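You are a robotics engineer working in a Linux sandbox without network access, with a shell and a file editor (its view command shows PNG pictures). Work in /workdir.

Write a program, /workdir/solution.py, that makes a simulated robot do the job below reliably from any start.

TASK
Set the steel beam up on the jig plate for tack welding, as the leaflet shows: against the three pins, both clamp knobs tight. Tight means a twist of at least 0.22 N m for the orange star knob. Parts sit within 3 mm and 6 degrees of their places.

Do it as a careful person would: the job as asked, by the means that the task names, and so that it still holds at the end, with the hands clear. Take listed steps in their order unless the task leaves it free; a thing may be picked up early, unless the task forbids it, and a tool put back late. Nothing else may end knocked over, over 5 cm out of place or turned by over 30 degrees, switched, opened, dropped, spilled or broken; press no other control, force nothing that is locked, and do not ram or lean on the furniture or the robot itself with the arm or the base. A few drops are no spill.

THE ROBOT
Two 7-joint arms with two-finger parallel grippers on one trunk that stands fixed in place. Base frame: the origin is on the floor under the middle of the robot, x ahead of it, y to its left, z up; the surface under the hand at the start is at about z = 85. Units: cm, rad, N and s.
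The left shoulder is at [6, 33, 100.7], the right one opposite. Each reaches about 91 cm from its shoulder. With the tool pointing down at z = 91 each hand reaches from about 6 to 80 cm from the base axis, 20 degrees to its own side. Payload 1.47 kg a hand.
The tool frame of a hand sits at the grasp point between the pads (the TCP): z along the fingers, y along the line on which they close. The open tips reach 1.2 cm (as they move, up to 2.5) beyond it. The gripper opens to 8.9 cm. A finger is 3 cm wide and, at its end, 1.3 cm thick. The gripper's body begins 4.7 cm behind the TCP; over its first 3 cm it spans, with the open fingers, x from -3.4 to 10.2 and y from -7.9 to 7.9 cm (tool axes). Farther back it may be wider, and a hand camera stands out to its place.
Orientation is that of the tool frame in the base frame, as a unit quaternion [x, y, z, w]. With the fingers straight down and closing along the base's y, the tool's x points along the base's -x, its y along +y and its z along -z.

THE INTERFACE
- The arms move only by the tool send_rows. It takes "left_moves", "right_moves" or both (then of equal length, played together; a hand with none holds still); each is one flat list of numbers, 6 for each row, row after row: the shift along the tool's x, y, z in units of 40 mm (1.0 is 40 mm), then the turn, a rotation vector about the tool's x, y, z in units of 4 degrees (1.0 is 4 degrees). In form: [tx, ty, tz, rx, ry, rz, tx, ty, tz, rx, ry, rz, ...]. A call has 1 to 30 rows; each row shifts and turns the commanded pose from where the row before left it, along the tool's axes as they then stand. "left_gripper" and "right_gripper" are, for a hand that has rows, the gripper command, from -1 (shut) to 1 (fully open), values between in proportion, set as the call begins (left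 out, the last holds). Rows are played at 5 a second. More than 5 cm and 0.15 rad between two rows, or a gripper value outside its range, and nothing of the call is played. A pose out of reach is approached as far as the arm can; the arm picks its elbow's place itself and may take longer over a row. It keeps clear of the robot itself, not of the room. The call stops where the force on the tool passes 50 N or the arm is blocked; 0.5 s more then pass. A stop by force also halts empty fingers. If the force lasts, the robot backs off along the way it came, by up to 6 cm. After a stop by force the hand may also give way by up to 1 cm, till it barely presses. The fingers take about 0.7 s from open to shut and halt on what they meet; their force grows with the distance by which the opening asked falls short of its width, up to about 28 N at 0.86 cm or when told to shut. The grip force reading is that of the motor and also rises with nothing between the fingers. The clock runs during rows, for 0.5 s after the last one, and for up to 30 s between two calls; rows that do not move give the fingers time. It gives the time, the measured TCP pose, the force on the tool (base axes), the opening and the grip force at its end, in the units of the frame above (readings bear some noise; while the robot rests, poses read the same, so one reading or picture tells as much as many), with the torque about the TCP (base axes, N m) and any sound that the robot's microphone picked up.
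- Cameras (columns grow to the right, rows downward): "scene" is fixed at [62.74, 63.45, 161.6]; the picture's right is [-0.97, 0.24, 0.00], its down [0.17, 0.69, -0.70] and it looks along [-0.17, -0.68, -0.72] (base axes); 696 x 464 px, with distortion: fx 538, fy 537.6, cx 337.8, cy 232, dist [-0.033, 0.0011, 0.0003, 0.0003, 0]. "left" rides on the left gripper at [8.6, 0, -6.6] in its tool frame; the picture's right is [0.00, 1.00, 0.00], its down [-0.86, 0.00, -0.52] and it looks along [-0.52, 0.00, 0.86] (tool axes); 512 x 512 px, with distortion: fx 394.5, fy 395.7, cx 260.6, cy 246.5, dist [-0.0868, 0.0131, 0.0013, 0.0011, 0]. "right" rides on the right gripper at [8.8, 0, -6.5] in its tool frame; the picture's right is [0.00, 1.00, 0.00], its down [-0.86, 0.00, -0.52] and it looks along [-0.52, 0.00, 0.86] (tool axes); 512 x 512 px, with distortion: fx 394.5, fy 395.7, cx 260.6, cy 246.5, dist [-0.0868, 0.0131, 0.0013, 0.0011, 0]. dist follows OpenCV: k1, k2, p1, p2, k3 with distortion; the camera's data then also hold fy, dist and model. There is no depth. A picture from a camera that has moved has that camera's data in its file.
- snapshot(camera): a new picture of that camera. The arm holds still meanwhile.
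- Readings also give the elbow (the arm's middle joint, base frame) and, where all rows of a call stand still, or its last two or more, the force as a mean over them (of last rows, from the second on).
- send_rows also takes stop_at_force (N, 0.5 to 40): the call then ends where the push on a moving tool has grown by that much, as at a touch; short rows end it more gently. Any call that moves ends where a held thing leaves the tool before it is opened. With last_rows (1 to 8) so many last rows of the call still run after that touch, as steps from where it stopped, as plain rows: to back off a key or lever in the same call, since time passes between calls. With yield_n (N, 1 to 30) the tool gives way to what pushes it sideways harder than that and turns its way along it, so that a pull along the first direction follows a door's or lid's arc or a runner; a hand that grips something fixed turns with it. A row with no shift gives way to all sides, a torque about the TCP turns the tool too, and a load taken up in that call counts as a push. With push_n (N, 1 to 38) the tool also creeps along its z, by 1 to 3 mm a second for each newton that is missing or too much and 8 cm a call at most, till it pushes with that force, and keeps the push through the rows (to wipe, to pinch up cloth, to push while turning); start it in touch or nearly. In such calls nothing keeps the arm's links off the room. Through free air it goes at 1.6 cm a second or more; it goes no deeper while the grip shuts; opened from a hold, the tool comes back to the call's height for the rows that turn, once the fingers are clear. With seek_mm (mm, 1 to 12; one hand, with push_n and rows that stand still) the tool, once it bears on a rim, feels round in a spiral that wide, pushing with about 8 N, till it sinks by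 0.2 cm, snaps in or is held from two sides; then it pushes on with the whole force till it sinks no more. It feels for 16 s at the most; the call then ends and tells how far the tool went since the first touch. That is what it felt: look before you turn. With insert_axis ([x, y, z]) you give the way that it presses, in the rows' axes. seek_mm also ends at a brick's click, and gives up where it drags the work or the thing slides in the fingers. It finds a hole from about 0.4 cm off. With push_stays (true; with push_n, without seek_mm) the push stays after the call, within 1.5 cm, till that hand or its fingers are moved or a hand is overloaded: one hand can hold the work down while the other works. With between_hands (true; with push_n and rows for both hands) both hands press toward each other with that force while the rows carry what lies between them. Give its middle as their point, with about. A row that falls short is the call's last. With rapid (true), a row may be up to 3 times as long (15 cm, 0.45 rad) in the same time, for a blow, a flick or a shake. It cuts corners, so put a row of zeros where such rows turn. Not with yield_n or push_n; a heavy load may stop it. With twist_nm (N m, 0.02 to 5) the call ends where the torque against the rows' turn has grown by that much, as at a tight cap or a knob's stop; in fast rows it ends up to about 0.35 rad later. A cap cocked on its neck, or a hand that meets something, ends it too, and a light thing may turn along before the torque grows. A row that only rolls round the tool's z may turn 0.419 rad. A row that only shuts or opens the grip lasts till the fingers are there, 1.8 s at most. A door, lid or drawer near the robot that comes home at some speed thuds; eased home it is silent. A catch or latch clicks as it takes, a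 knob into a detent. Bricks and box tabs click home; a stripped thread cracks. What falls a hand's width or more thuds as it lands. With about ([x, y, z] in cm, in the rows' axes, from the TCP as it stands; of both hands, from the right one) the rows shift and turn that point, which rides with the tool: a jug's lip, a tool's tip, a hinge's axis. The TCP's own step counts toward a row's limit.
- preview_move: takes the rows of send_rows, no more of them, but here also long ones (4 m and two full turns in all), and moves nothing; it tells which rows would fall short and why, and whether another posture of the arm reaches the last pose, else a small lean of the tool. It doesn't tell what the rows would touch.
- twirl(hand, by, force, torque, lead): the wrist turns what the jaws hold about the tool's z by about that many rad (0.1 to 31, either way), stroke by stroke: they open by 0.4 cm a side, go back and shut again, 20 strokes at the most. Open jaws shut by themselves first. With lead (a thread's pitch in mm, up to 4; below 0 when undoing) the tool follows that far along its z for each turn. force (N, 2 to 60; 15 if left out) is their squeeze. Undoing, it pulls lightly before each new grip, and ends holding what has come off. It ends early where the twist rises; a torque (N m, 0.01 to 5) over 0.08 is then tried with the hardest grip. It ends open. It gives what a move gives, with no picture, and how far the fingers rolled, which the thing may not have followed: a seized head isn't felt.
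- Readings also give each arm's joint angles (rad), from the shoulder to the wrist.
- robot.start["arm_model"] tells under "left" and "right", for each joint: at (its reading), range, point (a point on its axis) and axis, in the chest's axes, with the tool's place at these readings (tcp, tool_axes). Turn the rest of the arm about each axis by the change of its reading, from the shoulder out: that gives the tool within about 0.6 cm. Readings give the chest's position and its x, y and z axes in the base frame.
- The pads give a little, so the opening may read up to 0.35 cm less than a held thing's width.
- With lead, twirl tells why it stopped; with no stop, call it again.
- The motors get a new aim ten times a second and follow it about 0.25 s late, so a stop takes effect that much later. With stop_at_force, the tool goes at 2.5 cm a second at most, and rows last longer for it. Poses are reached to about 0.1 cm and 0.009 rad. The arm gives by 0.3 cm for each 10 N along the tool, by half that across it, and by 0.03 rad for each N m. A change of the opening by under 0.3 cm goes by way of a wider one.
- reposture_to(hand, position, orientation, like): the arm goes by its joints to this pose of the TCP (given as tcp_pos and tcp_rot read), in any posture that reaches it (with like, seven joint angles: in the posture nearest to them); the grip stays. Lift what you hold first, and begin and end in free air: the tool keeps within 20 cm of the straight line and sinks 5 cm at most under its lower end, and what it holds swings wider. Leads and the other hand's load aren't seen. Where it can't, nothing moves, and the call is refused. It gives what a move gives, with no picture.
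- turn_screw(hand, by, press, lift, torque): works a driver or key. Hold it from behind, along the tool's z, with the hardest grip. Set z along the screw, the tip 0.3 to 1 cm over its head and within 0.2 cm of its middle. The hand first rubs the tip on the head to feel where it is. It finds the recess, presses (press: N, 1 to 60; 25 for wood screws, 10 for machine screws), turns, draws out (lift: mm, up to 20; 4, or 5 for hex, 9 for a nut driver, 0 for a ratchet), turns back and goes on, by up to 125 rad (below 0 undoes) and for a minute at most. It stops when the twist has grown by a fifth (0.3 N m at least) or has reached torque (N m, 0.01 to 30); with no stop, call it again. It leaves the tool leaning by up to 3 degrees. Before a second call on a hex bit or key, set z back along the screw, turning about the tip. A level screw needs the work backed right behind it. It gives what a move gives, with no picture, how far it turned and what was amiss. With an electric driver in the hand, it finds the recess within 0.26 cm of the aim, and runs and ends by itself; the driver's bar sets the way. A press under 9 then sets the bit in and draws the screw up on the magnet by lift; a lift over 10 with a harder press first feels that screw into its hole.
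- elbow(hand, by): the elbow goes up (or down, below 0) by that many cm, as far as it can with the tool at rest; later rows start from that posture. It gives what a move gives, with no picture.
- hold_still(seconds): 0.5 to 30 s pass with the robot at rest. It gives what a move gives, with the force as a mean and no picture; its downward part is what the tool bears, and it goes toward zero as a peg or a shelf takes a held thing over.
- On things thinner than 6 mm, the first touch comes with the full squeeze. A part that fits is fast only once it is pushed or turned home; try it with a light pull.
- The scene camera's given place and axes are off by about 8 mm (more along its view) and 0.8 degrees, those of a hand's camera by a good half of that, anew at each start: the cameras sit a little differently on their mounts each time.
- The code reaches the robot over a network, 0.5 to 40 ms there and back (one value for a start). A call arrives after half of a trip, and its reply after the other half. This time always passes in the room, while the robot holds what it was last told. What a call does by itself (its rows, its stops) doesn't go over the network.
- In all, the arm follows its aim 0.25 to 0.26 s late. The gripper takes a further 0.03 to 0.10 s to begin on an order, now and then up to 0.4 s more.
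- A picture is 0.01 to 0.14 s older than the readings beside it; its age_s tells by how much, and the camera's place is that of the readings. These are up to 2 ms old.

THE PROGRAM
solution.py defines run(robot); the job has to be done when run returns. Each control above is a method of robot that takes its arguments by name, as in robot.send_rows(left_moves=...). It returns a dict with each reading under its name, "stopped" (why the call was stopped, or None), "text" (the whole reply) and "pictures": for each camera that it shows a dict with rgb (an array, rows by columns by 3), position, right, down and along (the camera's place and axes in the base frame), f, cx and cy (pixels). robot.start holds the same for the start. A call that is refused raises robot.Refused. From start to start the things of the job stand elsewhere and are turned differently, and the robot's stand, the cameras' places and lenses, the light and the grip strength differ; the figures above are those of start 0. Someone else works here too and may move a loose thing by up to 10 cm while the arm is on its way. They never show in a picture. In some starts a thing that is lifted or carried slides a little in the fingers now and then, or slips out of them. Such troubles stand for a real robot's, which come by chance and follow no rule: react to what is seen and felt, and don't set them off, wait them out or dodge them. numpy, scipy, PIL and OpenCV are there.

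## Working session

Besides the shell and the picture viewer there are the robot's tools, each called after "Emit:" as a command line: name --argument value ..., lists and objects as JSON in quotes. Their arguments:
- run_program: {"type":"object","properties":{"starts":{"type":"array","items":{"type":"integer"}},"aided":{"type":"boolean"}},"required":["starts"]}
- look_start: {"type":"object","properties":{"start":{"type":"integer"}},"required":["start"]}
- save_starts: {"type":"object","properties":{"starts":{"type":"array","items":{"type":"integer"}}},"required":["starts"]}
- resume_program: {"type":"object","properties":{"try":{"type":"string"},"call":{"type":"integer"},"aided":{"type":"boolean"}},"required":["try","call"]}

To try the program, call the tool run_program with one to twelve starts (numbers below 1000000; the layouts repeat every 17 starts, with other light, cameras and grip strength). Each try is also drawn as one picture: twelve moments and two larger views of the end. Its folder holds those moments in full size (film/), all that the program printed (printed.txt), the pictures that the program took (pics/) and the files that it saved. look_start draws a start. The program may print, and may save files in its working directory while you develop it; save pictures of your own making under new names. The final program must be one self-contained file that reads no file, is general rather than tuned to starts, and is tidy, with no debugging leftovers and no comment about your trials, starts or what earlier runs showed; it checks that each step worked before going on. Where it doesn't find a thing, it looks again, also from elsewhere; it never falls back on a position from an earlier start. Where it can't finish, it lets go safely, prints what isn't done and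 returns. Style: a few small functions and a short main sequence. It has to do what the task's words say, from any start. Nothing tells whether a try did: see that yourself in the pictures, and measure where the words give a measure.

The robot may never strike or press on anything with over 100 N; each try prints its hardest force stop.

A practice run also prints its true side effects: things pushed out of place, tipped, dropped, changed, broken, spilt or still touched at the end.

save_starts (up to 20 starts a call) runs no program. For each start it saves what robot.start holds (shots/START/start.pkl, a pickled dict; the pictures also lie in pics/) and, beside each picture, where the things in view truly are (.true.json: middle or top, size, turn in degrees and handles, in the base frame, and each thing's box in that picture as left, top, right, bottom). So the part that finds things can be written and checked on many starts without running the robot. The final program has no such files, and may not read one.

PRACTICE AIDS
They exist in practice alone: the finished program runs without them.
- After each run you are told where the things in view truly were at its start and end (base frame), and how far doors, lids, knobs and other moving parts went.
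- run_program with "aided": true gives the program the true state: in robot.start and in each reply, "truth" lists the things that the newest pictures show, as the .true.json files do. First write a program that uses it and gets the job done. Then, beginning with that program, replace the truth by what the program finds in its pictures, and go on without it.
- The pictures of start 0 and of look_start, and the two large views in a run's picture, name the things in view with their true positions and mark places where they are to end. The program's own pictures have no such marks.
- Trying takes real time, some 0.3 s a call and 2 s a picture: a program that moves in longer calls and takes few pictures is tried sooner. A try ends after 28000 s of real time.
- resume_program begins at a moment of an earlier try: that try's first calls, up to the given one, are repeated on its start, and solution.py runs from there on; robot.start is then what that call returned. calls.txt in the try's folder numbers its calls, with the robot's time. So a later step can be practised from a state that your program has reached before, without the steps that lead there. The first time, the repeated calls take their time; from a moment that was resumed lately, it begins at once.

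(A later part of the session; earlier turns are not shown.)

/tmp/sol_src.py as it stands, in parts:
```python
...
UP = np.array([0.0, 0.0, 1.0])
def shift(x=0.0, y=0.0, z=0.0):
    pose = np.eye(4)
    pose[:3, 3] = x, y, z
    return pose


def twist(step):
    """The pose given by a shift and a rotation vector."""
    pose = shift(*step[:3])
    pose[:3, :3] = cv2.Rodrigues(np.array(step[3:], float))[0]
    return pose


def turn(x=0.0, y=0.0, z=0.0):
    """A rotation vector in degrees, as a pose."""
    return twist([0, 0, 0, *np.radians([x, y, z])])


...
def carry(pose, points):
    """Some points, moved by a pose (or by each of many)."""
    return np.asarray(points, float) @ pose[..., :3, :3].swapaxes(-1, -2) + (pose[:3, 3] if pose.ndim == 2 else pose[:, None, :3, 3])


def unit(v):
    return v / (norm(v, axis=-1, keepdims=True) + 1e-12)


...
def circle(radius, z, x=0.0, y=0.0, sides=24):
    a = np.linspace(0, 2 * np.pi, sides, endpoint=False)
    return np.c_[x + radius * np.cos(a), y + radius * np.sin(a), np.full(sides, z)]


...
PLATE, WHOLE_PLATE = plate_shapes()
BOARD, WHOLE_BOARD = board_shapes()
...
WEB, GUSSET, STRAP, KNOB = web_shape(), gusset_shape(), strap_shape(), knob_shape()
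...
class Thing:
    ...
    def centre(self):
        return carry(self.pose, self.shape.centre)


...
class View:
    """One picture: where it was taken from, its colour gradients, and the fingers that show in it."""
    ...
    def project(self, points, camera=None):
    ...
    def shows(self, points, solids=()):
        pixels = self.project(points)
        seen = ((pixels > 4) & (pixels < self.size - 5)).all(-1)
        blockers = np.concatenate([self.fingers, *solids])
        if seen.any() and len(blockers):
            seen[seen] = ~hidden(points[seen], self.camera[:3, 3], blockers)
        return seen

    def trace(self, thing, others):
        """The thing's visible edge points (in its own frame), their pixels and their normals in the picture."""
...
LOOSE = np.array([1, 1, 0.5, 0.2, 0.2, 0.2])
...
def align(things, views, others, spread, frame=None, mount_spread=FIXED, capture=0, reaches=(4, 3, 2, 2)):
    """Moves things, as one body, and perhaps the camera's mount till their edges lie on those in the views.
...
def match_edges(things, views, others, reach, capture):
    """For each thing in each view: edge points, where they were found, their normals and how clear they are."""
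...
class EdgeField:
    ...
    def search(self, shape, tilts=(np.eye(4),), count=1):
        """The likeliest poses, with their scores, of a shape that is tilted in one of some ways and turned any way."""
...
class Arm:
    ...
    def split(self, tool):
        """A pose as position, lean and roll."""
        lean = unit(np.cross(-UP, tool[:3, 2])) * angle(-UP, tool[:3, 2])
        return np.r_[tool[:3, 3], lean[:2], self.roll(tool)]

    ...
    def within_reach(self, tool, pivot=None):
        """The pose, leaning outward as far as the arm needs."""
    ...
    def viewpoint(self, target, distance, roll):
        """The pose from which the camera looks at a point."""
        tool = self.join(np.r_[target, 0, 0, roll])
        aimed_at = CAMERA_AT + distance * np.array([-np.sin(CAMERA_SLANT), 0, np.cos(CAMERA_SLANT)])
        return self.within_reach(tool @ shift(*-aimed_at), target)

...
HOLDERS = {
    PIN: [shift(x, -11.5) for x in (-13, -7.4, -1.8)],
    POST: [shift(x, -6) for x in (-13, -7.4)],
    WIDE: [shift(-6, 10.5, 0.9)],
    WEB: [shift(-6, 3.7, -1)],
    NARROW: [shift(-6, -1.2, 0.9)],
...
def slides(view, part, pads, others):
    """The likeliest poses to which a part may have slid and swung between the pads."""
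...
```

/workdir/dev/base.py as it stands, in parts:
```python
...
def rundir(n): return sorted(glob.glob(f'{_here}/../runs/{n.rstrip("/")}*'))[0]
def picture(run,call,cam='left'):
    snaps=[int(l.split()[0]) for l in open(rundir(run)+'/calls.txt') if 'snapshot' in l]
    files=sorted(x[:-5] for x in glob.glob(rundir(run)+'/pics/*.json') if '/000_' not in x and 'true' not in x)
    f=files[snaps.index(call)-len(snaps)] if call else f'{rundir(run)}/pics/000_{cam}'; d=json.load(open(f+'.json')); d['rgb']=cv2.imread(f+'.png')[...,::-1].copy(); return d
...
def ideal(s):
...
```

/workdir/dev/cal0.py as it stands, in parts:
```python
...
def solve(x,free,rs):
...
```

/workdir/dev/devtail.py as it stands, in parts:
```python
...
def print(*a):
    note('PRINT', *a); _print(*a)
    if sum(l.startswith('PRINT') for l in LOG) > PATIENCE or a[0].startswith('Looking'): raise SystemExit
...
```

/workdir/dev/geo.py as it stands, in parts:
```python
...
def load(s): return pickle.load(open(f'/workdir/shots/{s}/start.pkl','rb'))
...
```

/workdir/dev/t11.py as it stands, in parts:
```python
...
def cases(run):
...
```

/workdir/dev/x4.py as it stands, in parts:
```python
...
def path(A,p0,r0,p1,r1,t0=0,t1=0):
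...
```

```bash
cd /workdir/dev; cat > t33.py <<'EOF'
from base import *
rng=np.random.default_rng(0)
def setup(s):
    b=ideal(s); arm=b.left; d=b.robot.start; p=d['pictures']['left']; rel=inv(arm.pose)@View(p).stated
    return b,arm,p,rel
def evaluate(b,arm,p,rel,tools):
    v=View(p); pts=carry(b.plate.pose,PLATE.points); tan=PLATE.tangents@b.plate.pose[:3,:3].T; C=shift(*b.plate.pose[:3,3])
    H=np.diag(1/np.r_[1,1,.2,.5,.5,.5,.01,.01,.01]**2); B=[]
    for T in tools:
        vv=View(p,None,T,8.9); vv.stated=T@rel; ok=vv.shows(pts)
        if ok.sum()<20: continue
        px=vv.project(pts[ok]); n=unit(vv.project(pts[ok]+.02*tan[ok])-px)[:,::-1]*[1,-1]
        def f(x,e): 
            cam=T@twist(e)@rel@twist(x[3:]); return ((vv.project(carry(C@twist([x[0],x[1],0,0,0,x[2]])@inv(C),pts[ok]),cam)-px)*n).sum(1)
        J=np.array([f(1e-4*e,np.zeros(6)) for e in np.eye(9)]).T/1e-4; K=np.array([f(np.zeros(9),1e-4*e) for e in np.eye(6)]).T/1e-4
        H+=.25*J.T@J; B.append(.25*J.T@K*[.03,.03,.03,.001,.001,.001])
    G=np.linalg.solve(H,np.hstack(B)); cov=G@G.T
    def near(q): 
        A=np.array([carry(twist(1e-4*e),q)-q for e in np.eye(6)]).T/1e-4; return np.sqrt(np.diag(A@cov[3:,3:]@A.T))
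    return len(B),np.degrees(np.sqrt(cov[2,2])).round(2),near(np.array([0,3.3,10.5])).round(3),near(np.array([0,5,15.])).round(3)
np.set_printoptions(precision=3)
for s in (0,10,13):
    b,arm,p,rel=setup(s); c=b.plate.pose[:3,3]; R=(80,180,280)
    V=lambda t,d,rs:[arm.viewpoint(t,d,r) for r in rs]
    base=V(c,27,R); board=V(b.board.pose[:3,3],37,R); side=V(carry(b.board.pose,(24,-8,-2)) if 0 else (c+b.board.pose[:3,3])/2,30,(60,140,220,300))
    up=[arm.within_reach(t@shift(x=14)) for t in V(c,27,R)]
    for name,T in (('S0',base+V(c,42,[280])),('S1',base+V(c,45,R)),('S1+board',base+V(c,45,R)+board),('S0+board',base+V(c,42,[280])+board),('S2',base+V(c,45,R)+board+side),('S3',base+V(c,45,R)+board+up),('S4',base+board+up),('S5',base+V(c,50,R)+V(c,20,R)+board)):
        print(s,name,*evaluate(b,arm,p,rel,T))
EOF
OMP_NUM_THREADS=1 python t33.py
```

```text
0 S0 4 0.37 [0.05  0.051 0.017] [0.029 0.041 0.017]
0 S1 6 0.22 [0.036 0.043 0.016] [0.026 0.036 0.016]
0 S1+board 8 0.09 [0.041 0.037 0.017] [0.036 0.032 0.017]
0 S0+board 6 0.09 [0.041 0.038 0.017] [0.035 0.032 0.017]
0 S2 12 0.07 [0.034 0.032 0.017] [0.03  0.027 0.017]
0 S3 11 0.07 [0.035 0.032 0.02 ] [0.03  0.028 0.02 ]
0 S4 8 0.07 [0.034 0.033 0.021] [0.028 0.028 0.021]
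0 S5 11 0.08 [0.024 0.022 0.013] [0.022 0.019 0.013]
10 S0 4 0.36 [0.049 0.052 0.017] [0.029 0.042 0.017]
10 S1 6 0.21 [0.036 0.044 0.016] [0.026 0.037 0.016]
10 S1+board 8 0.1 [0.042 0.037 0.017] [0.037 0.032 0.017]
10 S0+board 6 0.1 [0.042 0.039 0.017] [0.037 0.033 0.017]
10 S2 12 0.08 [0.036 0.032 0.016] [0.031 0.027 0.016]
10 S3 11 0.07 [0.035 0.033 0.02 ] [0.03  0.028 0.02 ]
10 S4 8 0.08 [0.034 0.034 0.021] [0.028 0.029 0.021]
10 S5 11 0.09 [0.025 0.022 0.013] [0.022 0.019 0.013]
13 S0 4 0.36 [0.05  0.051 0.017] [0.029 0.042 0.017]
13 S1 6 0.21 [0.036 0.044 0.016] [0.024 0.037 0.016]
13 S1+board 8 0.08 [0.04  0.038 0.018] [0.035 0.033 0.018]
13 S0+board 6 0.09 [0.039 0.039 0.019] [0.034 0.033 0.019]
13 S2 12 0.07 [0.032 0.031 0.019] [0.028 0.027 0.019]
13 S3 11 0.07 [0.034 0.032 0.02 ] [0.029 0.028 0.02 ]
13 S4 8 0.07 [0.033 0.034 0.021] [0.027 0.029 0.021]
13 S5 11 0.07 [0.023 0.023 0.013] [0.021 0.019 0.014]
```

```bash
cd /workdir/dev; python - <<'EOF'
import cv2,glob,numpy as np
items=[('022_start61',455),('022_start61',482),('022_start61',444),('022_start61',581),('022_start53',294),('022_start57',252),('022_start57',254),('022_start57',90),('022_start63',145),('022_start63',184),('022_start61',170),('022_start61',172)]
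ims=[]
for r,c in items:
    im=cv2.imread(f'/workdir/runs/{r}/o{c:03d}.jpg')[470:920,300:750]; im=(255*(im/255.)**.7).astype(np.uint8); cv2.putText(im,f'{r[-2:]} #{c}',(5,20),0,.7,(0,255,0),2); ims.append(im)
cv2.imwrite('/workdir/pics/a.png',np.vstack([np.hstack(ims[i:i+4]) for i in (0,4,8)]))
EOF
```

```text
(no output)
```

View /workdir/pics/a.png

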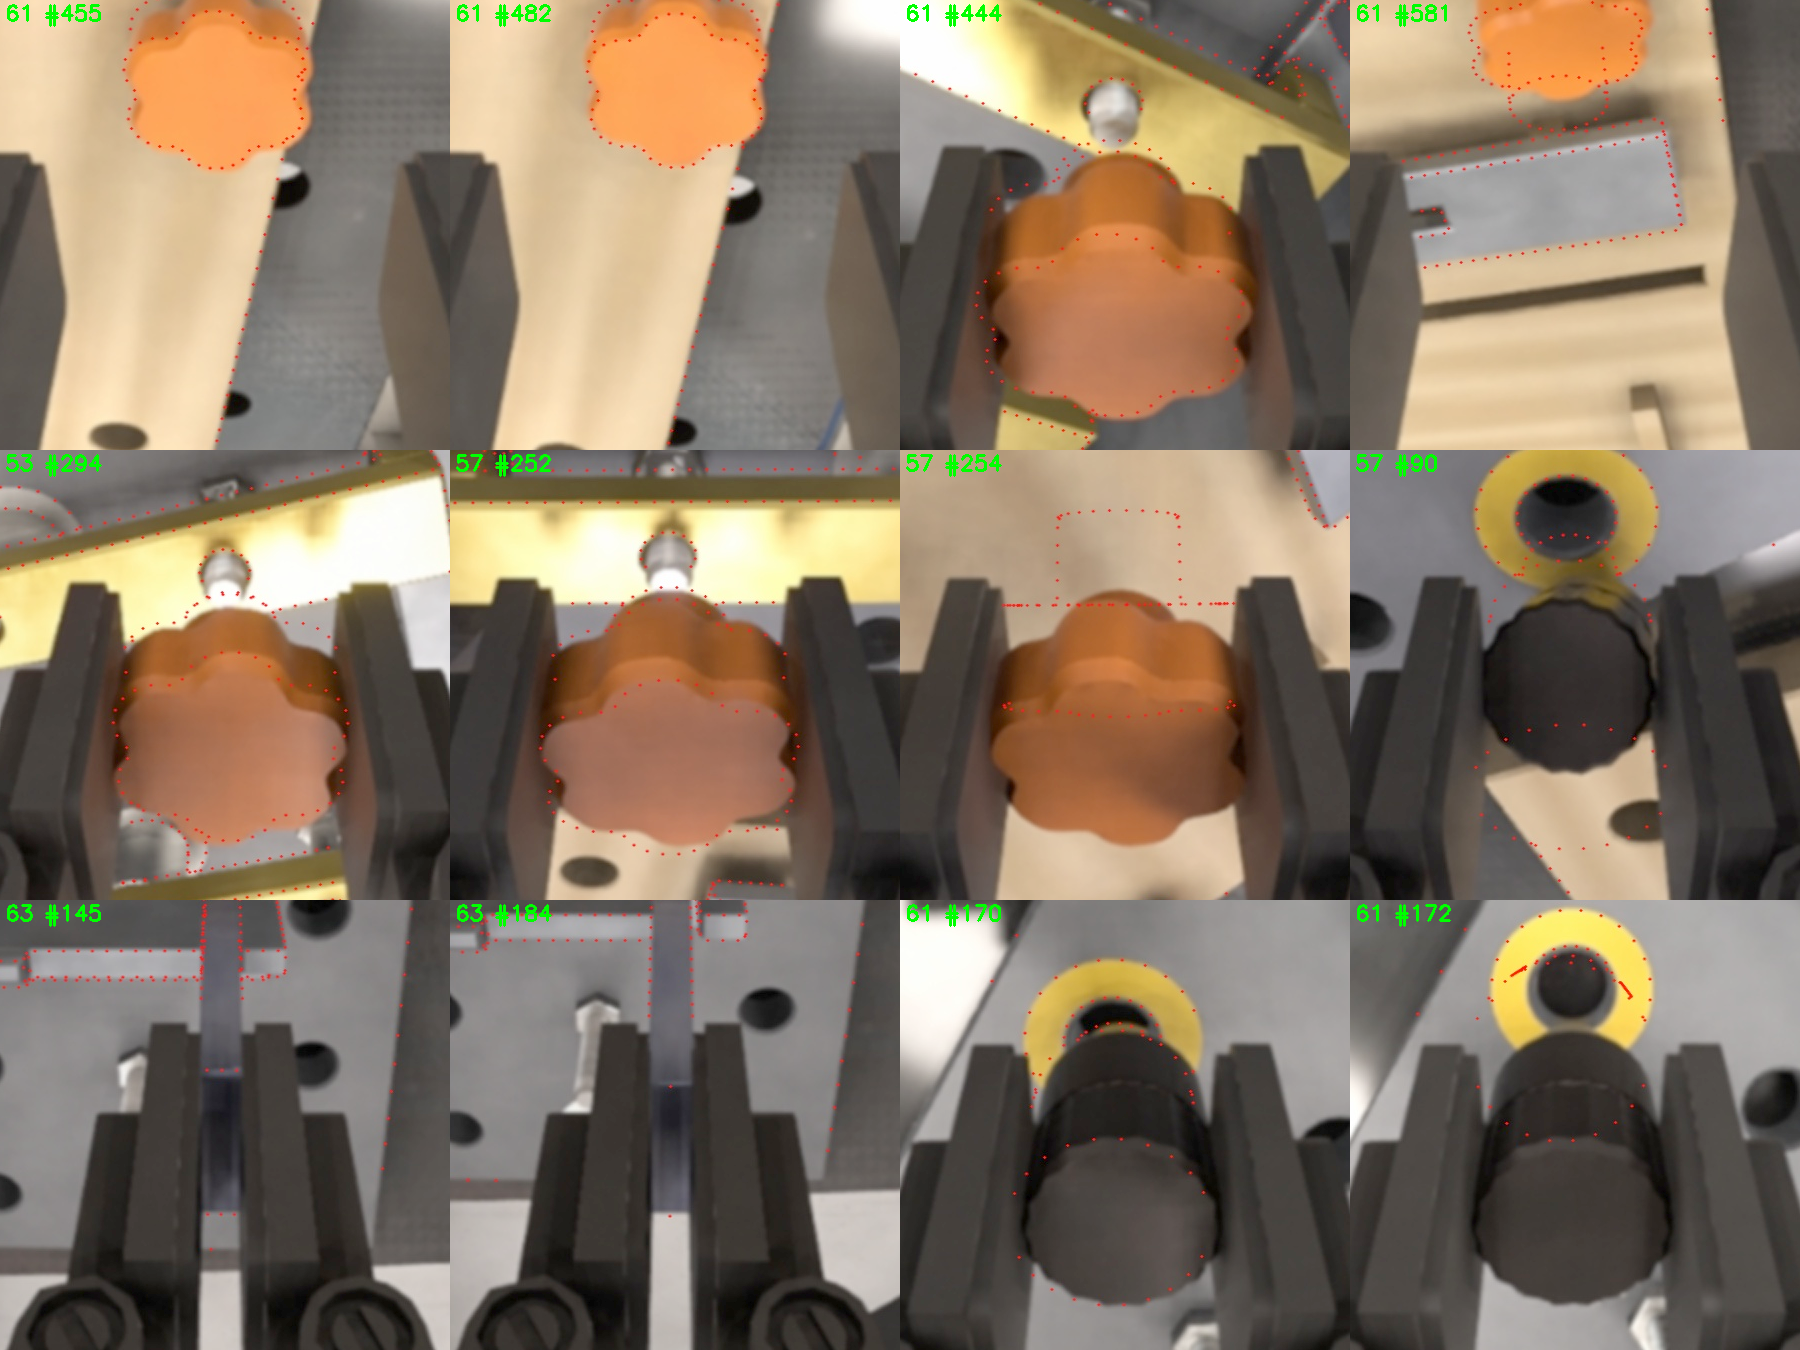

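```bash
cd /workdir/dev; cat > t34.py <<'EOF'
from base import *
import re
SH={s.name:s for s in (PLATE,BOARD,*HOLDERS)}
out=[]
for run in sorted(glob.glob('../runs/02[12]*')):
    run=os.path.basename(run); w=None
    for l in open(rundir(run)+'/log.txt'):
        if l.startswith('      #'):
            c=int(l.split()[0][1:]); m=re.search(r' w([0-9.]+) ',l)
            if m: w=float(m.group(1))
        if l.startswith('load'):
            d=pickle.load(open(rundir(run)+f'/o{c:03d}.pkl','rb'))
            th=[Thing(SH[n],p) for n,p,_ in d['things']]
            i=min(range(2,len(th)),key=lambda i:norm(th[i].centre-carry(d['tool'],2*UP)))
            out.append(dict(run=run,call=c,pic=picture(run,c),tool=d['tool'],mount=d['mount'],w=w,things=d['things'],i=i,note=l.strip()))
pickle.dump(out,open('loads.pkl','wb')); print(len(out),collections.Counter(o['things'][o['i']][0] for o in out))
EOF
OMP_NUM_THREADS=1 python t34.py
```

```text
200 Counter({'locating pin': 48, 'gusset': 30, 'heel post': 27, 'clamp strap': 26, 'star knob': 25, 'web': 17, 'wide flange': 15, 'narrow flange': 12})
```

```bash
cd /workdir/dev; cat > t35.py <<'EOF'
# collects candidate fits for true and perturbed assumptions
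from base import *
SH={s.name:s for s in (PLATE,BOARD,*HOLDERS)}
L=pickle.load(open('loads.pkl','rb')); part_n=int(sys.argv[1])
IN_HAND=np.array([0.3,0.1,0.3,0.005,0.05,0.02])
res=[]
for k,o in enumerate(L):
    if k%2!=part_n: continue
    rng=np.random.default_rng(k)
    th=[Thing(SH[n],p) for n,p,_ in o['things']]; part=th[o['i']]; others=[t for t in th if t is not part]
    v=View(o['pic'],o['mount'],o['tool'],o['w']); pads=o['tool']@shift(z=1.5)
    known=np.zeros(v.size[::-1],np.uint8)
    for t in others+[Thing(WHOLE_PLATE,th[0].pose),Thing(WHOLE_BOARD,th[1].pose)]:
        px=v.trace(t,others)[1]
        for p in px: cv2.circle(known,np.rint(p).astype(int).tolist(),4,1,-1)
    def fit(pose,cap):
        s=Thing(part.shape,pose); align([s],[v],[],IN_HAND,frame=pads,capture=cap)
        m=match_edges([s],[v],[],1.0,0)
        if not m: return None
        _,_,pts,found,n,clear=m[0]; ij=np.rint(found).astype(int).clip(0,511)
        return dict(pose=s.pose,px=found,n=n,clear=clear,bg=known[ij[:,1],ij[:,0]])
    true=part.pose; cases=[]
    for trial in range(3):
        pose=true
        if trial==1: a=rng.uniform(0,6.28); pose=pads@shift(.35*np.cos(a),0,-abs(.35*np.sin(a)))@turn(y=rng.uniform(-3,3))@inv(pads)@true
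        if trial==2: pose=pads@shift(rng.uniform(-.5,.5),0,-rng.uniform(0,.8))@turn(y=rng.choice([-1,1])*rng.uniform(6,35 if part.shape.radius<8 else 15))@inv(pads)@true
        p=Thing(part.shape,pose)
        cases.append(dict(assumed=pose,near=[fit(pose,0),fit(pose,6),fit(pose,12)],far=[fit(q,0) for q in slides(v,p,pads,[])]))
    res.append(dict(k=k,name=part.shape.name,run=o['run'],call=o['call'],true=true,tool=o['tool'],cases=cases,note=o['note']))
pickle.dump(res,open(f'/tmp/fits{part_n}.pkl','wb'))
EOF
export OMP_NUM_THREADS=1; time (python t35.py 0 & python t35.py 1; wait)
```

```text
real	4m21.014s
user	8m23.890s
sys	0m4.833s
```

```bash
cd /workdir/dev; cat > t36.py <<'EOF'
from base import *
SH={s.name:s for s in (PLATE,BOARD,*HOLDERS)}
R=sum((pickle.load(open(f'/tmp/fits{i}.pkl','rb')) for i in (0,1)),[])
real={('021_start34',213),('021_start45',65),('022_start57',90),('022_start57',254),('022_start61',172),('022_start57',92)}
def ratio(f,**k): return f['clear'].sum()/(len(f['clear'])+6)
def ev(f,base=.35,side=.3,bg=1,cell=6):
    _,inv_,cnt=np.unique((f['px']//cell),axis=0,return_inverse=True,return_counts=True)
    w=(side+(1-side)*f['n'][:,1]**2)/cnt[inv_.ravel()]
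    return (w*(1-bg*f['bg'])*(f['clear']-base)).sum()
def err(sh,a,b): return norm(carry(a,sh.corners)-carry(b,sh.corners),axis=1).max()
def choose_old(c):
    n=c['near'][1]; best=(ratio(n),n) if n else (0,None)
    if best[0]<.55: best=max([best]+[(ratio(f)-.1,f) for f in c['far'] if f],key=lambda x:x[0])
    return best[1]['pose'] if best[0]>=.35 else c['assumed']
def make(hand=4,least=3,skip=9,nears=(0,1),h2=0,**k):
    def choose(c):
        fits=[(ev(c['near'][i],**k)-h2*i,c['near'][i]) for i in nears if c['near'][i]]
        if not fits or ratio(max(fits,key=lambda x:x[0])[1])<skip: fits+=[(ev(f,**k)-hand,f) for f in c['far'] if f]
        s,f=max(fits,key=lambda x:x[0]); return f['pose'] if s>least else c['assumed']
    return choose
def test(name,choose,verbose=False):
    bad=[collections.Counter() for _ in range(3)]; worse=[0,0,0]
    for r in R:
        if (r['run'],r['call']) in real: continue
        sh=SH[r['name']]
        for i,c in enumerate(r['cases']):
            p=choose(c); e=err(sh,p,r['true'])
            if e>(0.6 if sh.radius<8 else .9):
                bad[i][r['name'][-4:]]+=1
                if verbose and i==0: print(r['run'],r['call'],r['name'],round(e,2),r['note'])
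            worse[i]+= e>err(sh,c['assumed'],r['true'])+.6
    print(name,[sum(b.values()) for b in bad],worse,dict(bad[0]),dict(bad[2]))
if __name__=='__main__':
    test('old',choose_old,True)
    for k in (dict(),dict(bg=0),dict(side=1),dict(side=0),dict(base=.2),dict(base=.5),dict(hand=2),dict(hand=1),dict(least=0),dict(least=1),dict(cell=1),dict(nears=(0,1,2)),dict(nears=(0,)),dict(skip=.6),dict(h2=1)):
        test(str(k),make(**k))
EOF
OMP_NUM_THREADS=1 python t36.py
```

```text
022_start57 252 star knob 2.76 load [1.71 0.   0.58] [-0.04 48.88  0.04] px 46.00 0.23 0.38
022_start61 422 clamp strap 5.21 load [-0.02  0.13 -0.05] [0.01 0.4  0.57] px 5.30 0.32 0.83
022_start63 145 gusset 2.35 load [-0.77 -0.01 -1.45] [  0.02 -18.59  -0.02] px 33.24 0.47 0.51
022_start61 137 locating pin 3.05 load [-0.07  0.06  0.06] [-0.03  2.22  0.  ] px 2.50 0.26 0.60
022_start63 638 web 1.58 load [-0.   -0.01  0.15] [-0.01  0.72 -0.19] px 3.17 0.29 0.55
old [5, 12, 56] [np.int64(5), np.int64(8), np.int64(9)] {'knob': 1, 'trap': 1, 'sset': 1, ' pin': 1, 'web': 1} {'sset': 23, 'web': 11, 'trap': 3, 'ange': 2, 'knob': 4, ' pin': 9, 'post': 4}Traceback (most recent call last):
  File "/workdir/dev/t36.py", line 36, in <module>
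    test(str(k),make(**k))
    ~~~~^^^^^^^^^^^^^^^^^^
  File "/workdir/dev/t36.py", line 27, in test
    p=choose(c); e=err(sh,p,r['true'])
  File "/workdir/dev/t36.py", line 19, in choose
    s,f=max(fits,key=lambda x:x[0]); return f['pose'] if s>least else c['assumed']
        ~~~^^^^^^^^^^^^^^^^^^^^^^^^
ValueError: max() iterable argument is empty
```

```bash
cd /workdir/dev; sed -i 's/s,f=max(fits,key=lambda x:x\[0\]); return/s,f=max(fits,key=lambda x:x[0],default=(-9,None)); return/; s/worse\[i\]+= e>err(sh,c\[.assumed.\],r\[.true.\])+.6/worse[i]+= int(e>err(sh,c["assumed"],r["true"])+.6)/' t36.py; OMP_NUM_THREADS=1 python t36.py | tail -n +6; python - <<'EOF'
import cv2,glob,numpy as np
items=[('022_start61',422),('022_start63',638),('021_start39',613),('022_start61',137)]
ims=[]
for r,c in items:
    im=cv2.imread(f'/workdir/runs/{r}/o{c:03d}.jpg'); im=cv2.resize((255*(im/255.)**.7).astype(np.uint8),(512,512),interpolation=cv2.INTER_AREA); cv2.putText(im,f'{r[-2:]} #{c}',(5,20),0,.7,(0,255,0),2); ims.append(im)
cv2.imwrite('/workdir/pics/a.png',np.hstack(ims))
EOF
```

```text
old [5, 12, 56] [5, 8, 9] {'knob': 1, 'trap': 1, 'sset': 1, ' pin': 1, 'web': 1} {'sset': 23, 'web': 11, 'trap': 3, 'ange': 2, 'knob': 4, ' pin': 9, 'post': 4}
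{} [1, 4, 51] [1, 3, 0] {'web': 1} {'sset': 30, 'web': 5, 'trap': 3, 'ange': 2, 'knob': 3, ' pin': 6, 'post': 2}
{'bg': 0} [1, 4, 52] [1, 3, 1] {'web': 1} {'sset': 28, 'web': 6, 'trap': 4, 'knob': 3, ' pin': 7, 'post': 3, 'ange': 1}
{'side': 1} [2, 5, 42] [3, 4, 1] {'sset': 1, 'web': 1} {'sset': 22, 'web': 6, 'ange': 2, 'knob': 3, ' pin': 5, 'post': 2, 'trap': 2}
{'side': 0} [2, 3, 73] [3, 2, 1] {'ange': 2} {'web': 13, 'sset': 30, 'ange': 14, 'trap': 3, 'knob': 3, ' pin': 8, 'post': 2}
{'base': 0.2} [2, 4, 51] [2, 3, 2] {'ange': 1, 'web': 1} {'sset': 27, 'web': 6, 'ange': 2, 'trap': 3, 'knob': 3, ' pin': 7, 'post': 3}
{'base': 0.5} [0, 1, 64] [0, 0, 0] {} {'web': 10, 'sset': 30, 'ange': 3, 'post': 6, 'trap': 3, 'knob': 3, ' pin': 9}
{'hand': 2} [1, 3, 44] [1, 3, 1] {'web': 1} {'sset': 25, 'web': 5, 'trap': 3, 'knob': 3, ' pin': 5, 'post': 2, 'ange': 1}
{'hand': 1} [6, 8, 40] [6, 7, 2] {'sset': 4, ' pin': 1, 'web': 1} {'sset': 22, 'web': 5, 'knob': 3, ' pin': 5, 'post': 2, 'trap': 2, 'ange': 1}
{'least': 0} [1, 5, 44] [1, 4, 1] {'web': 1} {'sset': 23, 'web': 5, 'trap': 3, 'ange': 2, 'knob': 3, ' pin': 6, 'post': 2}
{'least': 1} [1, 4, 46] [1, 3, 0] {'web': 1} {'sset': 25, 'web': 5, 'trap': 3, 'ange': 2, 'knob': 3, ' pin': 6, 'post': 2}
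{'cell': 1} [1, 9, 48] [1, 7, 5] {'web': 1} {'sset': 23, 'web': 6, 'post': 4, 'trap': 3, 'knob': 3, ' pin': 8, 'ange': 1}
{'nears': (0, 1, 2)} [0, 3, 50] [0, 2, 0] {} {'sset': 30, 'web': 5, 'trap': 3, 'knob': 3, ' pin': 6, 'post': 2, 'ange': 1}
{'nears': (0,)} [1, 5, 50] [1, 4, 0] {'web': 1} {'sset': 30, 'web': 5, 'knob': 3, 'ange': 2, ' pin': 6, 'post': 2, 'trap': 2}
{'skip': 0.6} [1, 4, 54] [1, 2, 0] {'web': 1} {'sset': 30, 'web': 7, 'trap': 3, 'ange': 2, 'knob': 4, ' pin': 6, 'post': 2}
{'h2': 1} [1, 4, 51] [1, 3, 0] {'web': 1} {'sset': 30, 'web': 5, 'trap': 3, 'ange': 2, 'knob': 3, ' pin': 6, 'post': 2}
```

```bash
cd /workdir/dev; cat > t37.py <<'EOF'
from t36 import *
for side,hand,base,nears,skip in itertools.product((.3,.6,1),(2,3,4),(.35,.45),((0,2),(0,1,2)),(.65,)):
    k=dict(bg=0,side=side,hand=hand,base=base,nears=nears,skip=skip,least=0)
    test(f'{side} {hand} {base} {nears}',make(**k))
EOF
OMP_NUM_THREADS=1 python t37.py | cut -c1-120
```

```text
0.3 2 0.35 (0, 2) [7, 13, 47] [7, 11, 6] {'knob': 2, 'web': 1, 'trap': 1, ' pin': 1, 'ange': 1, 'post': 1} {'sset': 20, 
0.3 2 0.35 (0, 1, 2) [7, 12, 47] [7, 10, 6] {'knob': 2, 'web': 1, 'trap': 1, ' pin': 1, 'ange': 1, 'post': 1} {'sset': 2
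0.3 2 0.45 (0, 2) [1, 9, 47] [1, 7, 5] {' pin': 1} {'sset': 20, 'web': 8, 'trap': 4, 'knob': 3, ' pin': 8, 'post': 3, 'a
0.3 2 0.45 (0, 1, 2) [1, 9, 47] [1, 7, 5] {' pin': 1} {'sset': 20, 'web': 8, 'trap': 4, 'knob': 3, ' pin': 8, 'post': 3,
0.3 3 0.35 (0, 2) [4, 8, 47] [4, 6, 4] {'knob': 1, 'trap': 1, ' pin': 1, 'ange': 1} {'sset': 20, 'web': 8, 'trap': 4, 'k
0.3 3 0.35 (0, 1, 2) [4, 8, 47] [4, 6, 4] {'knob': 1, 'trap': 1, ' pin': 1, 'ange': 1} {'sset': 20, 'web': 8, 'trap': 4,
0.3 3 0.45 (0, 2) [0, 6, 47] [0, 4, 2] {} {'sset': 20, 'web': 8, 'trap': 4, 'knob': 3, ' pin': 8, 'post': 3, 'ange': 1}
0.3 3 0.45 (0, 1, 2) [0, 6, 47] [0, 4, 2] {} {'sset': 20, 'web': 8, 'trap': 4, 'knob': 3, ' pin': 8, 'post': 3, 'ange': 
0.3 4 0.35 (0, 2) [1, 7, 48] [1, 5, 3] {'ange': 1} {'sset': 21, 'web': 8, 'trap': 4, 'knob': 3, ' pin': 8, 'post': 3, 'a
0.3 4 0.35 (0, 1, 2) [1, 7, 49] [1, 5, 3] {'ange': 1} {'sset': 22, 'web': 8, 'trap': 4, 'knob': 3, ' pin': 8, 'post': 3,
0.3 4 0.45 (0, 2) [0, 4, 47] [0, 2, 1] {} {'sset': 20, 'web': 8, 'trap': 4, 'knob': 3, ' pin': 8, 'post': 3, 'ange': 1}
0.3 4 0.45 (0, 1, 2) [0, 4, 48] [0, 2, 1] {} {'sset': 21, 'web': 8, 'trap': 4, 'knob': 3, ' pin': 8, 'post': 3, 'ange': 
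0.6 2 0.35 (0, 2) [6, 11, 45] [6, 8, 3] {'knob': 1, 'trap': 1, 'sset': 1, ' pin': 1, 'ange': 1, 'web': 1} {'sset': 20, '
0.6 2 0.35 (0, 1, 2) [6, 11, 45] [6, 8, 3] {'knob': 1, 'trap': 1, 'sset': 1, ' pin': 1, 'ange': 1, 'web': 1} {'sset': 20
0.6 2 0.45 (0, 2) [3, 9, 43] [3, 6, 1] {'sset': 1, ' pin': 1, 'web': 1} {'sset': 20, 'web': 8, 'knob': 3, ' pin': 6, 'po
0.6 2 0.45 (0, 1, 2) [3, 10, 43] [3, 6, 1] {'sset': 1, ' pin': 1, 'web': 1} {'sset': 20, 'web': 8, 'knob': 3, ' pin': 6,
0.6 3 0.35 (0, 2) [2, 8, 45] [2, 6, 1] {' pin': 1, 'ange': 1} {'sset': 20, 'web': 8, 'trap': 4, 'knob': 3, ' pin': 6, 'p
0.6 3 0.35 (0, 1, 2) [2, 8, 45] [2, 6, 1] {' pin': 1, 'ange': 1} {'sset': 20, 'web': 8, 'trap': 4, 'knob': 3, ' pin': 6,
0.6 3 0.45 (0, 2) [1, 8, 44] [1, 5, 1] {'web': 1} {'sset': 20, 'web': 8, 'trap': 4, 'knob': 3, ' pin': 6, 'post': 2, 'an
0.6 3 0.45 (0, 1, 2) [1, 9, 44] [1, 5, 1] {'web': 1} {'sset': 20, 'web': 8, 'trap': 4, 'knob': 3, ' pin': 6, 'post': 2, 
0.6 4 0.35 (0, 2) [1, 5, 45] [1, 3, 1] {'ange': 1} {'sset': 20, 'web': 8, 'trap': 4, 'knob': 3, ' pin': 6, 'post': 3, 'a
0.6 4 0.35 (0, 1, 2) [1, 5, 45] [1, 3, 1] {'ange': 1} {'sset': 20, 'web': 8, 'trap': 4, 'knob': 3, ' pin': 6, 'post': 3,
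0.6 4 0.45 (0, 2) [0, 6, 45] [0, 4, 1] {} {'sset': 20, 'web': 8, 'trap': 4, 'knob': 3, ' pin': 7, 'post': 2, 'ange': 1}
0.6 4 0.45 (0, 1, 2) [0, 8, 45] [0, 4, 1] {} {'sset': 20, 'web': 8, 'trap': 4, 'knob': 3, ' pin': 7, 'post': 2, 'ange': 
1 2 0.35 (0, 2) [6, 9, 42] [7, 6, 3] {'knob': 1, 'trap': 1, 'sset': 1, ' pin': 1, 'ange': 1, 'web': 1} {'sset': 20, 'web
1 2 0.35 (0, 1, 2) [6, 10, 42] [7, 6, 3] {'knob': 1, 'trap': 1, 'sset': 1, ' pin': 1, 'ange': 1, 'web': 1} {'sset': 20, 
1 2 0.45 (0, 2) [3, 8, 42] [4, 5, 1] {'sset': 1, ' pin': 1, 'web': 1} {'sset': 20, 'web': 8, 'knob': 3, ' pin': 6, 'post
1 2 0.45 (0, 1, 2) [3, 9, 41] [4, 5, 1] {'sset': 1, ' pin': 1, 'web': 1} {'sset': 19, 'web': 8, 'knob': 3, ' pin': 6, 'p
1 3 0.35 (0, 2) [5, 7, 43] [6, 5, 1] {'knob': 1, 'sset': 1, ' pin': 1, 'ange': 1, 'web': 1} {'sset': 20, 'web': 8, 'trap
1 3 0.35 (0, 1, 2) [5, 8, 43] [6, 5, 1] {'knob': 1, 'sset': 1, ' pin': 1, 'ange': 1, 'web': 1} {'sset': 20, 'web': 8, 't
1 3 0.45 (0, 2) [3, 7, 42] [4, 4, 1] {'sset': 1, ' pin': 1, 'web': 1} {'sset': 20, 'web': 8, 'knob': 3, ' pin': 6, 'post
1 3 0.45 (0, 1, 2) [3, 8, 42] [4, 4, 1] {'sset': 1, ' pin': 1, 'web': 1} {'sset': 20, 'web': 8, 'knob': 3, ' pin': 6, 'p
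1 4 0.35 (0, 2) [3, 6, 43] [4, 4, 1] {' pin': 1, 'ange': 1, 'web': 1} {'sset': 20, 'web': 8, 'trap': 3, 'knob': 3, ' pin
1 4 0.35 (0, 1, 2) [3, 7, 43] [4, 4, 1] {' pin': 1, 'ange': 1, 'web': 1} {'sset': 20, 'web': 8, 'trap': 3, 'knob': 3, ' 
1 4 0.45 (0, 2) [2, 7, 43] [3, 4, 1] {'sset': 1, 'web': 1} {'sset': 20, 'web': 8, 'trap': 3, 'knob': 3, ' pin': 6, 'post
1 4 0.45 (0, 1, 2) [2, 8, 43] [3, 3, 1] {'sset': 1, 'web': 1} {'sset': 20, 'web': 8, 'trap': 3, 'knob': 3, ' pin': 6, 'p
```

```bash
cd /workdir/dev; for f in ../runs/02[012]*/log.txt; do grep -B3 '^take' $f | grep '^follow' | awk -v f=$(basename $(dirname $f)) '{n=$2; if ($3 !~ /^\[/) n=$3; print n, $NF, f}'; done | sort -k1,1 -k2,2n | awk '{a[$1]=a[$1]" "$2} END{for(k in a) print k, substr(a[k],1,130)}'; echo; ./lg 022_start61 'step 12 star knob call 453' '^PRINT' | head; echo; for r in 022_start65 022_start66; do ./lg $r | grep -B4 -A6 'PRINT Try' | grep -v '^verify\|^relocate\|^jig' | cut -c1-160; ./lg $r | grep '^verify' | awk '$NF<0.35 && $(NF-1)>1'; done
```

```text
flange  0.25 0.62 0.68 0.68 0.69 0.71 0.71 0.72 0.73 0.74 0.75 0.75 0.76 0.77 0.77 0.78 0.79 0.79 0.80 0.80 0.80 0.80 0.82 0.82 0.83 0.84
web  0.51 0.59 0.69 0.73 0.75 0.78 0.80 0.80 0.80 0.82 0.82 0.82 0.83 0.83 0.83 0.84 0.85 0.86 0.86 0.86
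strap  0.09 0.16 0.52 0.58 0.59 0.61 0.61 0.61 0.62 0.64 0.65 0.66 0.66 0.67 0.68 0.68 0.68 0.69 0.70 0.70 0.70 0.70 0.71 0.71 0.72 0.73
gusset  0.53 0.54 0.56 0.59 0.60 0.69 0.72 0.74 0.74 0.75 0.75 0.77 0.77 0.79 0.79 0.79 0.79 0.80 0.80 0.81 0.82 0.82 0.82 0.83 0.83 0.83
pin  0.38 0.44 0.65 0.71 0.71 0.71 0.73 0.73 0.74 0.74 0.74 0.74 0.75 0.76 0.77 0.77 0.77 0.77 0.77 0.79 0.79 0.80 0.80 0.80 0.80 0.80
knob  0.08 0.12 0.17 0.21 0.25 0.33 0.35 0.36 0.40 0.40 0.42 0.42 0.49 0.50 0.50 0.51 0.51 0.52 0.53 0.54 0.54 0.54 0.55 0.56 0.56 0.56
post  0.18 0.31 0.56 0.62 0.64 0.66 0.66 0.68 0.69 0.69 0.69 0.70 0.70 0.71 0.71 0.72 0.73 0.73 0.73 0.73 0.73 0.74 0.75 0.76 0.77 0.77

=== step 12 star knob call 453 t 1200.20 cpu 379.48
plan star knob left 0.39 width 3.35 final [ 32.74  -6.04  89.94   0.     0.   108.5 ] NoneType
travel 15 96.48
#454 t1206.4 n16 {'g': 0.02} p[32.61, -6.05, 95.15] F[0.0, -0.5, 0.4] T[-0.02, 0.02, -0.03] w4.60 e130 
follow star knob [-0.02  0.05  0.  ] -0.01 0.35
follow star knob [-0.03  0.08  0.  ] -0.69 0.36
take star knob [0. 0. 0.] 0.30
PRINT Trying again: the star knob is not where it was.

confirm clamp strap [-0.01 -0.07 -0.12] [-0.12  1.04 -0.39] 0.78
=== step 11 star knob call 233 t 474.50 cpu 135.38
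plan star knob left 0.66 width 3.35 final [ 46.22   6.41  89.93   0.     0.   149.03] NoneType
take star knob [0. 0. 0.] 0.06
PRINT Trying again: the star knob is not where it was.
--
gripped [-0.1  -0.02 -0.05] 3.63 [-0.8 -1.1  0.7] False
lay down [4.55 7.05 3.21] [53.44 -5.9  90.59 -0.06 -0.1  89.34]
lower [-0.04  0.02  0.53] [ 0.3 -1.6  0.4] True
examine star knob [53.11 -6.23 88.23] tilt 163.44 (0.23) False
PRINT Trying again: the star knob does not lie as it should.
confirm heel post [-0.02  0.02  0.05] [ 0.34  0.16 -0.  ] 0.82
=== step 9 clamp strap call 175 t 305.80 cpu 48.15
plan clamp strap left 0.11 width 2.16 final [ 41.42  -6.12  90.35  -0.     0.   182.95] NoneType
take clamp strap [0. 0. 0.] 0.07
PRINT Trying again: the clamp strap is not where it was.
```

```bash
cd /workdir/dev; ./lg 022_start66 | sed -n '/step 9 clamp strap call 175/,/^gripped/p' | cut -c1-150; ./lg 022_start65 | sed -n '/step 11 star knob call 233/,/^confirm/p' | grep -v '^verify\|^relocate\|^jig' | cut -c1-150;  ./lg 022_start65 | head -22 | tail -15| cut -c1-150; ls ../runs/022_start65/o2[3-9]*.jpg ../runs/022_start65/o3*.jpg | xargs -n1 basename | tr '\n' ' '
```

```text
=== step 9 clamp strap call 175 t 305.80 cpu 48.15
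plan clamp strap left 0.11 width 2.16 final [ 41.42  -6.12  90.35  -0.     0.   182.95] NoneType
take clamp strap [0. 0. 0.] 0.07
PRINT Trying again: the clamp strap is not where it was.
relocate jig plate [70.71 21.19 86.87] -134.96 0.93
jig (( pin 0.76) ( pin 0.76) ( pin 0.66) (post 0.86) (post 0.87) (ange 0.85) (web 0.69) (sset 0.55) (sset 0.66)) ([-0.01  0.01  5.3 ])
verify narrow flange 1 0.87
verify clamp strap 0 0.00
verify star knob 0 0.00
verify star knob 0 0.00
relocate parts board [47.71 -1.8  86.97] -134.92 0.96
verify narrow flange 2 0.74
verify clamp strap 2 0.84
verify star knob 2 0.73
verify star knob 2 0.72
candidates clamp strap ((0.88 [ 49.79 -11.45  87.49]) (0.87 [ 49.8  -11.44  87.5 ]))
examine clamp strap [ 49.79 -11.41  87.5 ] tilt 8.30 (0.83 0.44 0.81) True
=== step 9 clamp strap call 202 t 393.20 cpu 97.93
plan clamp strap left 1.18 width 2.16 final [ 49.61 -11.25  89.67  -5.54  -6.18 183.59] NoneType
take clamp strap [ 0.05 -0.04  0.  ] 0.68
gripped [0.04 0.03 0.03] 2.20 [0.5 2.1 2.3] False
=== step 11 star knob call 233 t 474.50 cpu 135.38
plan star knob left 0.66 width 3.35 final [ 46.22   6.41  89.93   0.     0.   149.03] NoneType
take star knob [0. 0. 0.] 0.06
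PRINT Trying again: the star knob is not where it was.
candidates star knob ((0.50 [51.79 10.77 88.85]) (0.49 [51.73 10.8  88.85]))
examine star knob [51.76 10.78 88.76] tilt 159.29 (0.44) True
candidates star knob ((0.55 [51.78 10.78 88.85]) (0.54 [51.78 10.78 88.86]))
examine star knob [51.77 10.79 88.8 ] tilt 159.66 (0.43) True
examine star knob [51.63 11.22 87.28] tilt 17.07 (0.46) False
candidates star knob ((0.36 [51.86 10.73 88.66]) (0.35 [51.88 10.9  88.28]))
candidates star knob ((0.43 [58.51  5.44 88.29]) (0.42 [57.89  6.05 89.19]))
examine star knob [57.99  5.52 88.48] tilt 53.00 (0.26 0.28) True
examine star knob [58.22  6.14 89.96] tilt 120.53 (0.31) False
candidates star knob ((0.35 [63.48 -7.73 86.94]) (0.34 [65.17 -6.82 87.29]))
candidates star knob ((0.38 [57.41 22.28 86.49]) (0.35 [57.55 22.33 86.22]))
candidates star knob ((0.57 [69.11 11.02 86.8 ]) (0.56 [68.39 11.04 86.31]))
examine star knob [68.77 11.15 86.8 ] tilt 37.76 (0.18) True
examine star knob [68.07 10.92 85.92] tilt 39.74 (0.16) False
examine star knob [68.7  10.37 86.33] tilt 46.66 (0.17) True
=== step 11 star knob call 350 t 855.00 cpu 338.55
rough ((-1.67 right 2.80 [51.86 10.84 90.29 -0.   -0.   75.03]))
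gripped [-0.1  -0.02 -0.05] 3.63 [-0.8 -1.1  0.7] False
lay down [4.55 7.05 3.21] [53.44 -5.9  90.59 -0.06 -0.1  89.34]
lower [-0.04  0.02  0.53] [ 0.3 -1.6  0.4] True
examine star knob [53.11 -6.23 88.23] tilt 163.44 (0.23) False
PRINT Trying again: the star knob does not lie as it should.
candidates star knob ((0.64 [53.13 -6.26 88.39]) (0.62 [53.13 -6.32 88.41]))
examine star knob [53.15 -6.28 88.37] tilt 53.89 (0.59 0.35) True
=== step 11 star knob call 393 t 986.40 cpu 387.41
plan star knob left 15.88 width 3.45 final [ 52.37  -7.46  90.69  22.63 -12.04  75.32] NoneType
take star knob [0.08 0.04 0.  ] 0.74
gripped [ 0.02 -0.05  0.1 ] 3.36 [ 1.1 -0.2  0.5] False
load [ 0.16 -0.01  0.17] [-0.    2.77  0.  ] px 5.23 0.21 0.79
lined up [-0.04 -0.04  0.51] [ 0.11  0.04 -0.03] False
lower [-0.03 -0.01  0.56] [-0.7  0.6  0. ] True
stroke 120.01 [-0.02 -0.09  0.53] [-0.4 -2.   3. ] [-0.18  0.11  0.03] 3.36 
stroke 120.06 [-0.04 -0.07  0.47] [3.9 0.1 3.7] [-0.01  0.19  0.04] 3.34 
stroke 119.95 [-0.02 -0.16  0.47] [ 0.3 -0.3  3.7] [0.04 0.14 0.01] 3.36 
stroke 120.23 [-0.01 -0.1   0.3 ] [ 1.9 -0.3  3.8] [-0.03 -0.09  0.03] 3.38 
stroke 120.07 [-0.01 -0.1   0.42] [-1.4 -2.3  4.2] [0.05 0.12 0.02] 3.37 
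stroke 119.86 [-0.03 -0.02  0.31] [-2.4  1.3  3.3] [-0.05  0.09  0.02] 3.39 
stroke 119.84 [-0.03 -0.06  0.26] [-0.5 -0.4  4. ] [-0.03  0.05  0.01] 3.34 
stroke 119.73 [-0.01 -0.11  0.24] [ 2.1 -1.8  3.8] [0.01 0.02 0.04] 3.35 
stroke 120.37 [-0.03 -0.1   0.22] [ 0.1 -0.8  5.2] [0.   0.1  0.01] 3.36 
stroke 120.09 [-0.03 -0.11  0.13] [ 4.8 -1.4  2.1] [0.02 0.22 0.05] 3.35 
stroke 120.22 [-0.02 -0.04  0.08] [-2.1  2.1  3.3] [0.03 0.14 0.  ] 3.35 
stroke 120.13 [-0.02 -0.18  0.04] [-3.3 -1.7  4.4] [-0.05 -0.17 -0.03] 3.34 
stroke 119.72 [-0.03 -0.    0.09] [ 2.6 -2.2  3.2] [-0.01  0.17  0.03] 3.37 
stroke 120.27 [-0.05 -0.12 -0.11] [-0.5 -0.6  2.8] [-0.09  0.15 -0.01] 3.34 
stroke 119.87 [-0.01 -0.05 -0.08] [ 2.7 -0.6  1.8] [0.05 0.16 0.04] 3.35 
stroke 120.17 [-0.03 -0.01  0.07] [ 3.  -1.7  2.9] [0.06 0.12 0.07] 3.37 
stroke 100.10 [ 0.02 -0.11 -0.1 ] [-0.6  2.  -1.1] [ 0.01 -0.13 -0.11] 3.37 stopped in row 19 (left hand): the torque grew by the amount
stroke 1.08 [-0.03 -0.03 -0.05] [-1.9  0.8  0.2] [ 0.04  0.06 -0.18] 3.24 stopped in row 2 (left hand): the torque grew by the amount 
confirm star knob [-0.05  0.02 -0.02] [ 1.27  1.48 29.55] 0.75
candidates heel post ((0.33 [36.63  1.05 87.12]) (0.28 [52.78 10.67 88.15]))
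candidates star knob ((0.77 [46.26  6.38 88.39]) (0.77 [46.28  6.4  88.39]))
examine star knob [46.22  6.41 88.31] tilt 0.00 (0.68 0.65 0.65) True
examine star knob [34.78 -0.22 88.31] tilt 0.00 (0.71 0.67 0.67) True
candidates heel post ((0.85 [74.19  6.16 87.07]) (0.84 [74.19  6.18 87.07]))
examine heel post [74.2   6.21 87.08] tilt 0.00 (0.79 0.78 0.78) True
pull ((-5 -2.50) [-1.5  2.6  0. ]) expect [73.28 27.25 86.91] -129.66
pulled [ 3.2 -2.2  0.4] [-2.    3.    0.57] [ 73.96  33.15  91.6   -2.86  -2.33 206.47]
relocate jig plate [74.21 24.74 86.91] -134.90 0.10
relocate jig plate [73.42 27.06 86.91] -129.39 0.97
jig () ()
verify locating pin 0 0.00
verify locating pin 0 0.00
verify locating pin 0 0.00
verify heel post 1 0.78
o233.jpg o235.jpg o260.jpg o274.jpg o280.jpg o302.jpg o308.jpg o338.jpg o344.jpg o350.jpg o368.jpg o393.jpg o395.jpg 
```

```bash
cd /workdir/dev; cat > t38.py <<'EOF'
from base import *
SH={s.name:s for s in (PLATE,BOARD,*HOLDERS)}
def zoom(v,t,others,r=42,sc=6):
    c=v.project(t.centre[None])[0].astype(int); x0,y0=(c-r).clip(0,512-2*r)
    im=cv2.resize(np.clip(v.colour[y0:y0+2*r,x0:x0+2*r,::-1],0,255).astype(np.uint8),None,fx=sc*42/r,fy=sc*42/r,interpolation=cv2.INTER_CUBIC)
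    for _,_,pts,found,n,clear in match_edges([t],[v],others,1.0,0):
        for p,c in zip(v.project(carry(t.pose,pts)),clear): cv2.circle(im,tuple(np.rint(((p-[x0,y0]+.5)*sc*42/r-.5)*16).astype(int)),26,(0,160,0) if c>.5 else (255,0,0),-1,cv2.LINE_AA,4)
    return cv2.resize(im,(500,500))
if __name__=='__main__':
    ims=[]
    for run,call,near,r in (('022_start61',25,[32.76,-5.99,88.3],42),('022_start61',482,[32.76,-5.99,88.3],70),('022_start65',280,[51.6,11.2,87.3],42),('022_start65',395,[53.1,-6.3,88.3],80),('022_start63',25,[30.3,-3.7,88.3],42),('022_start65',25,[46.2,6.4,88.3],42),('022_start61',612,[56.3,7.8,88],42),('022_start61',444,[74.3,24.3,93],95)):
        d=pickle.load(open(rundir(run)+f'/o{call:03d}.pkl','rb')); th=[Thing(SH[n],p) for n,p,_ in d['things']]
        k=min((t for t in th if t.shape is KNOB),key=lambda t:norm(t.centre-near)); v=View(picture(run,call),d['mount'],d['tool'],8.9 if r==42 else 4.6 if r<90 else 3.35)
        if call==444: align([k],[v],th,LOOSE*.3,capture=8)
        ims.append(zoom(v,k,th,r))
    cv2.imwrite('/workdir/pics/a.png',np.vstack([np.hstack(ims[:4]),np.hstack(ims[4:])]))
EOF
OMP_NUM_THREADS=1 python t38.py
```

```text
(no output)
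```

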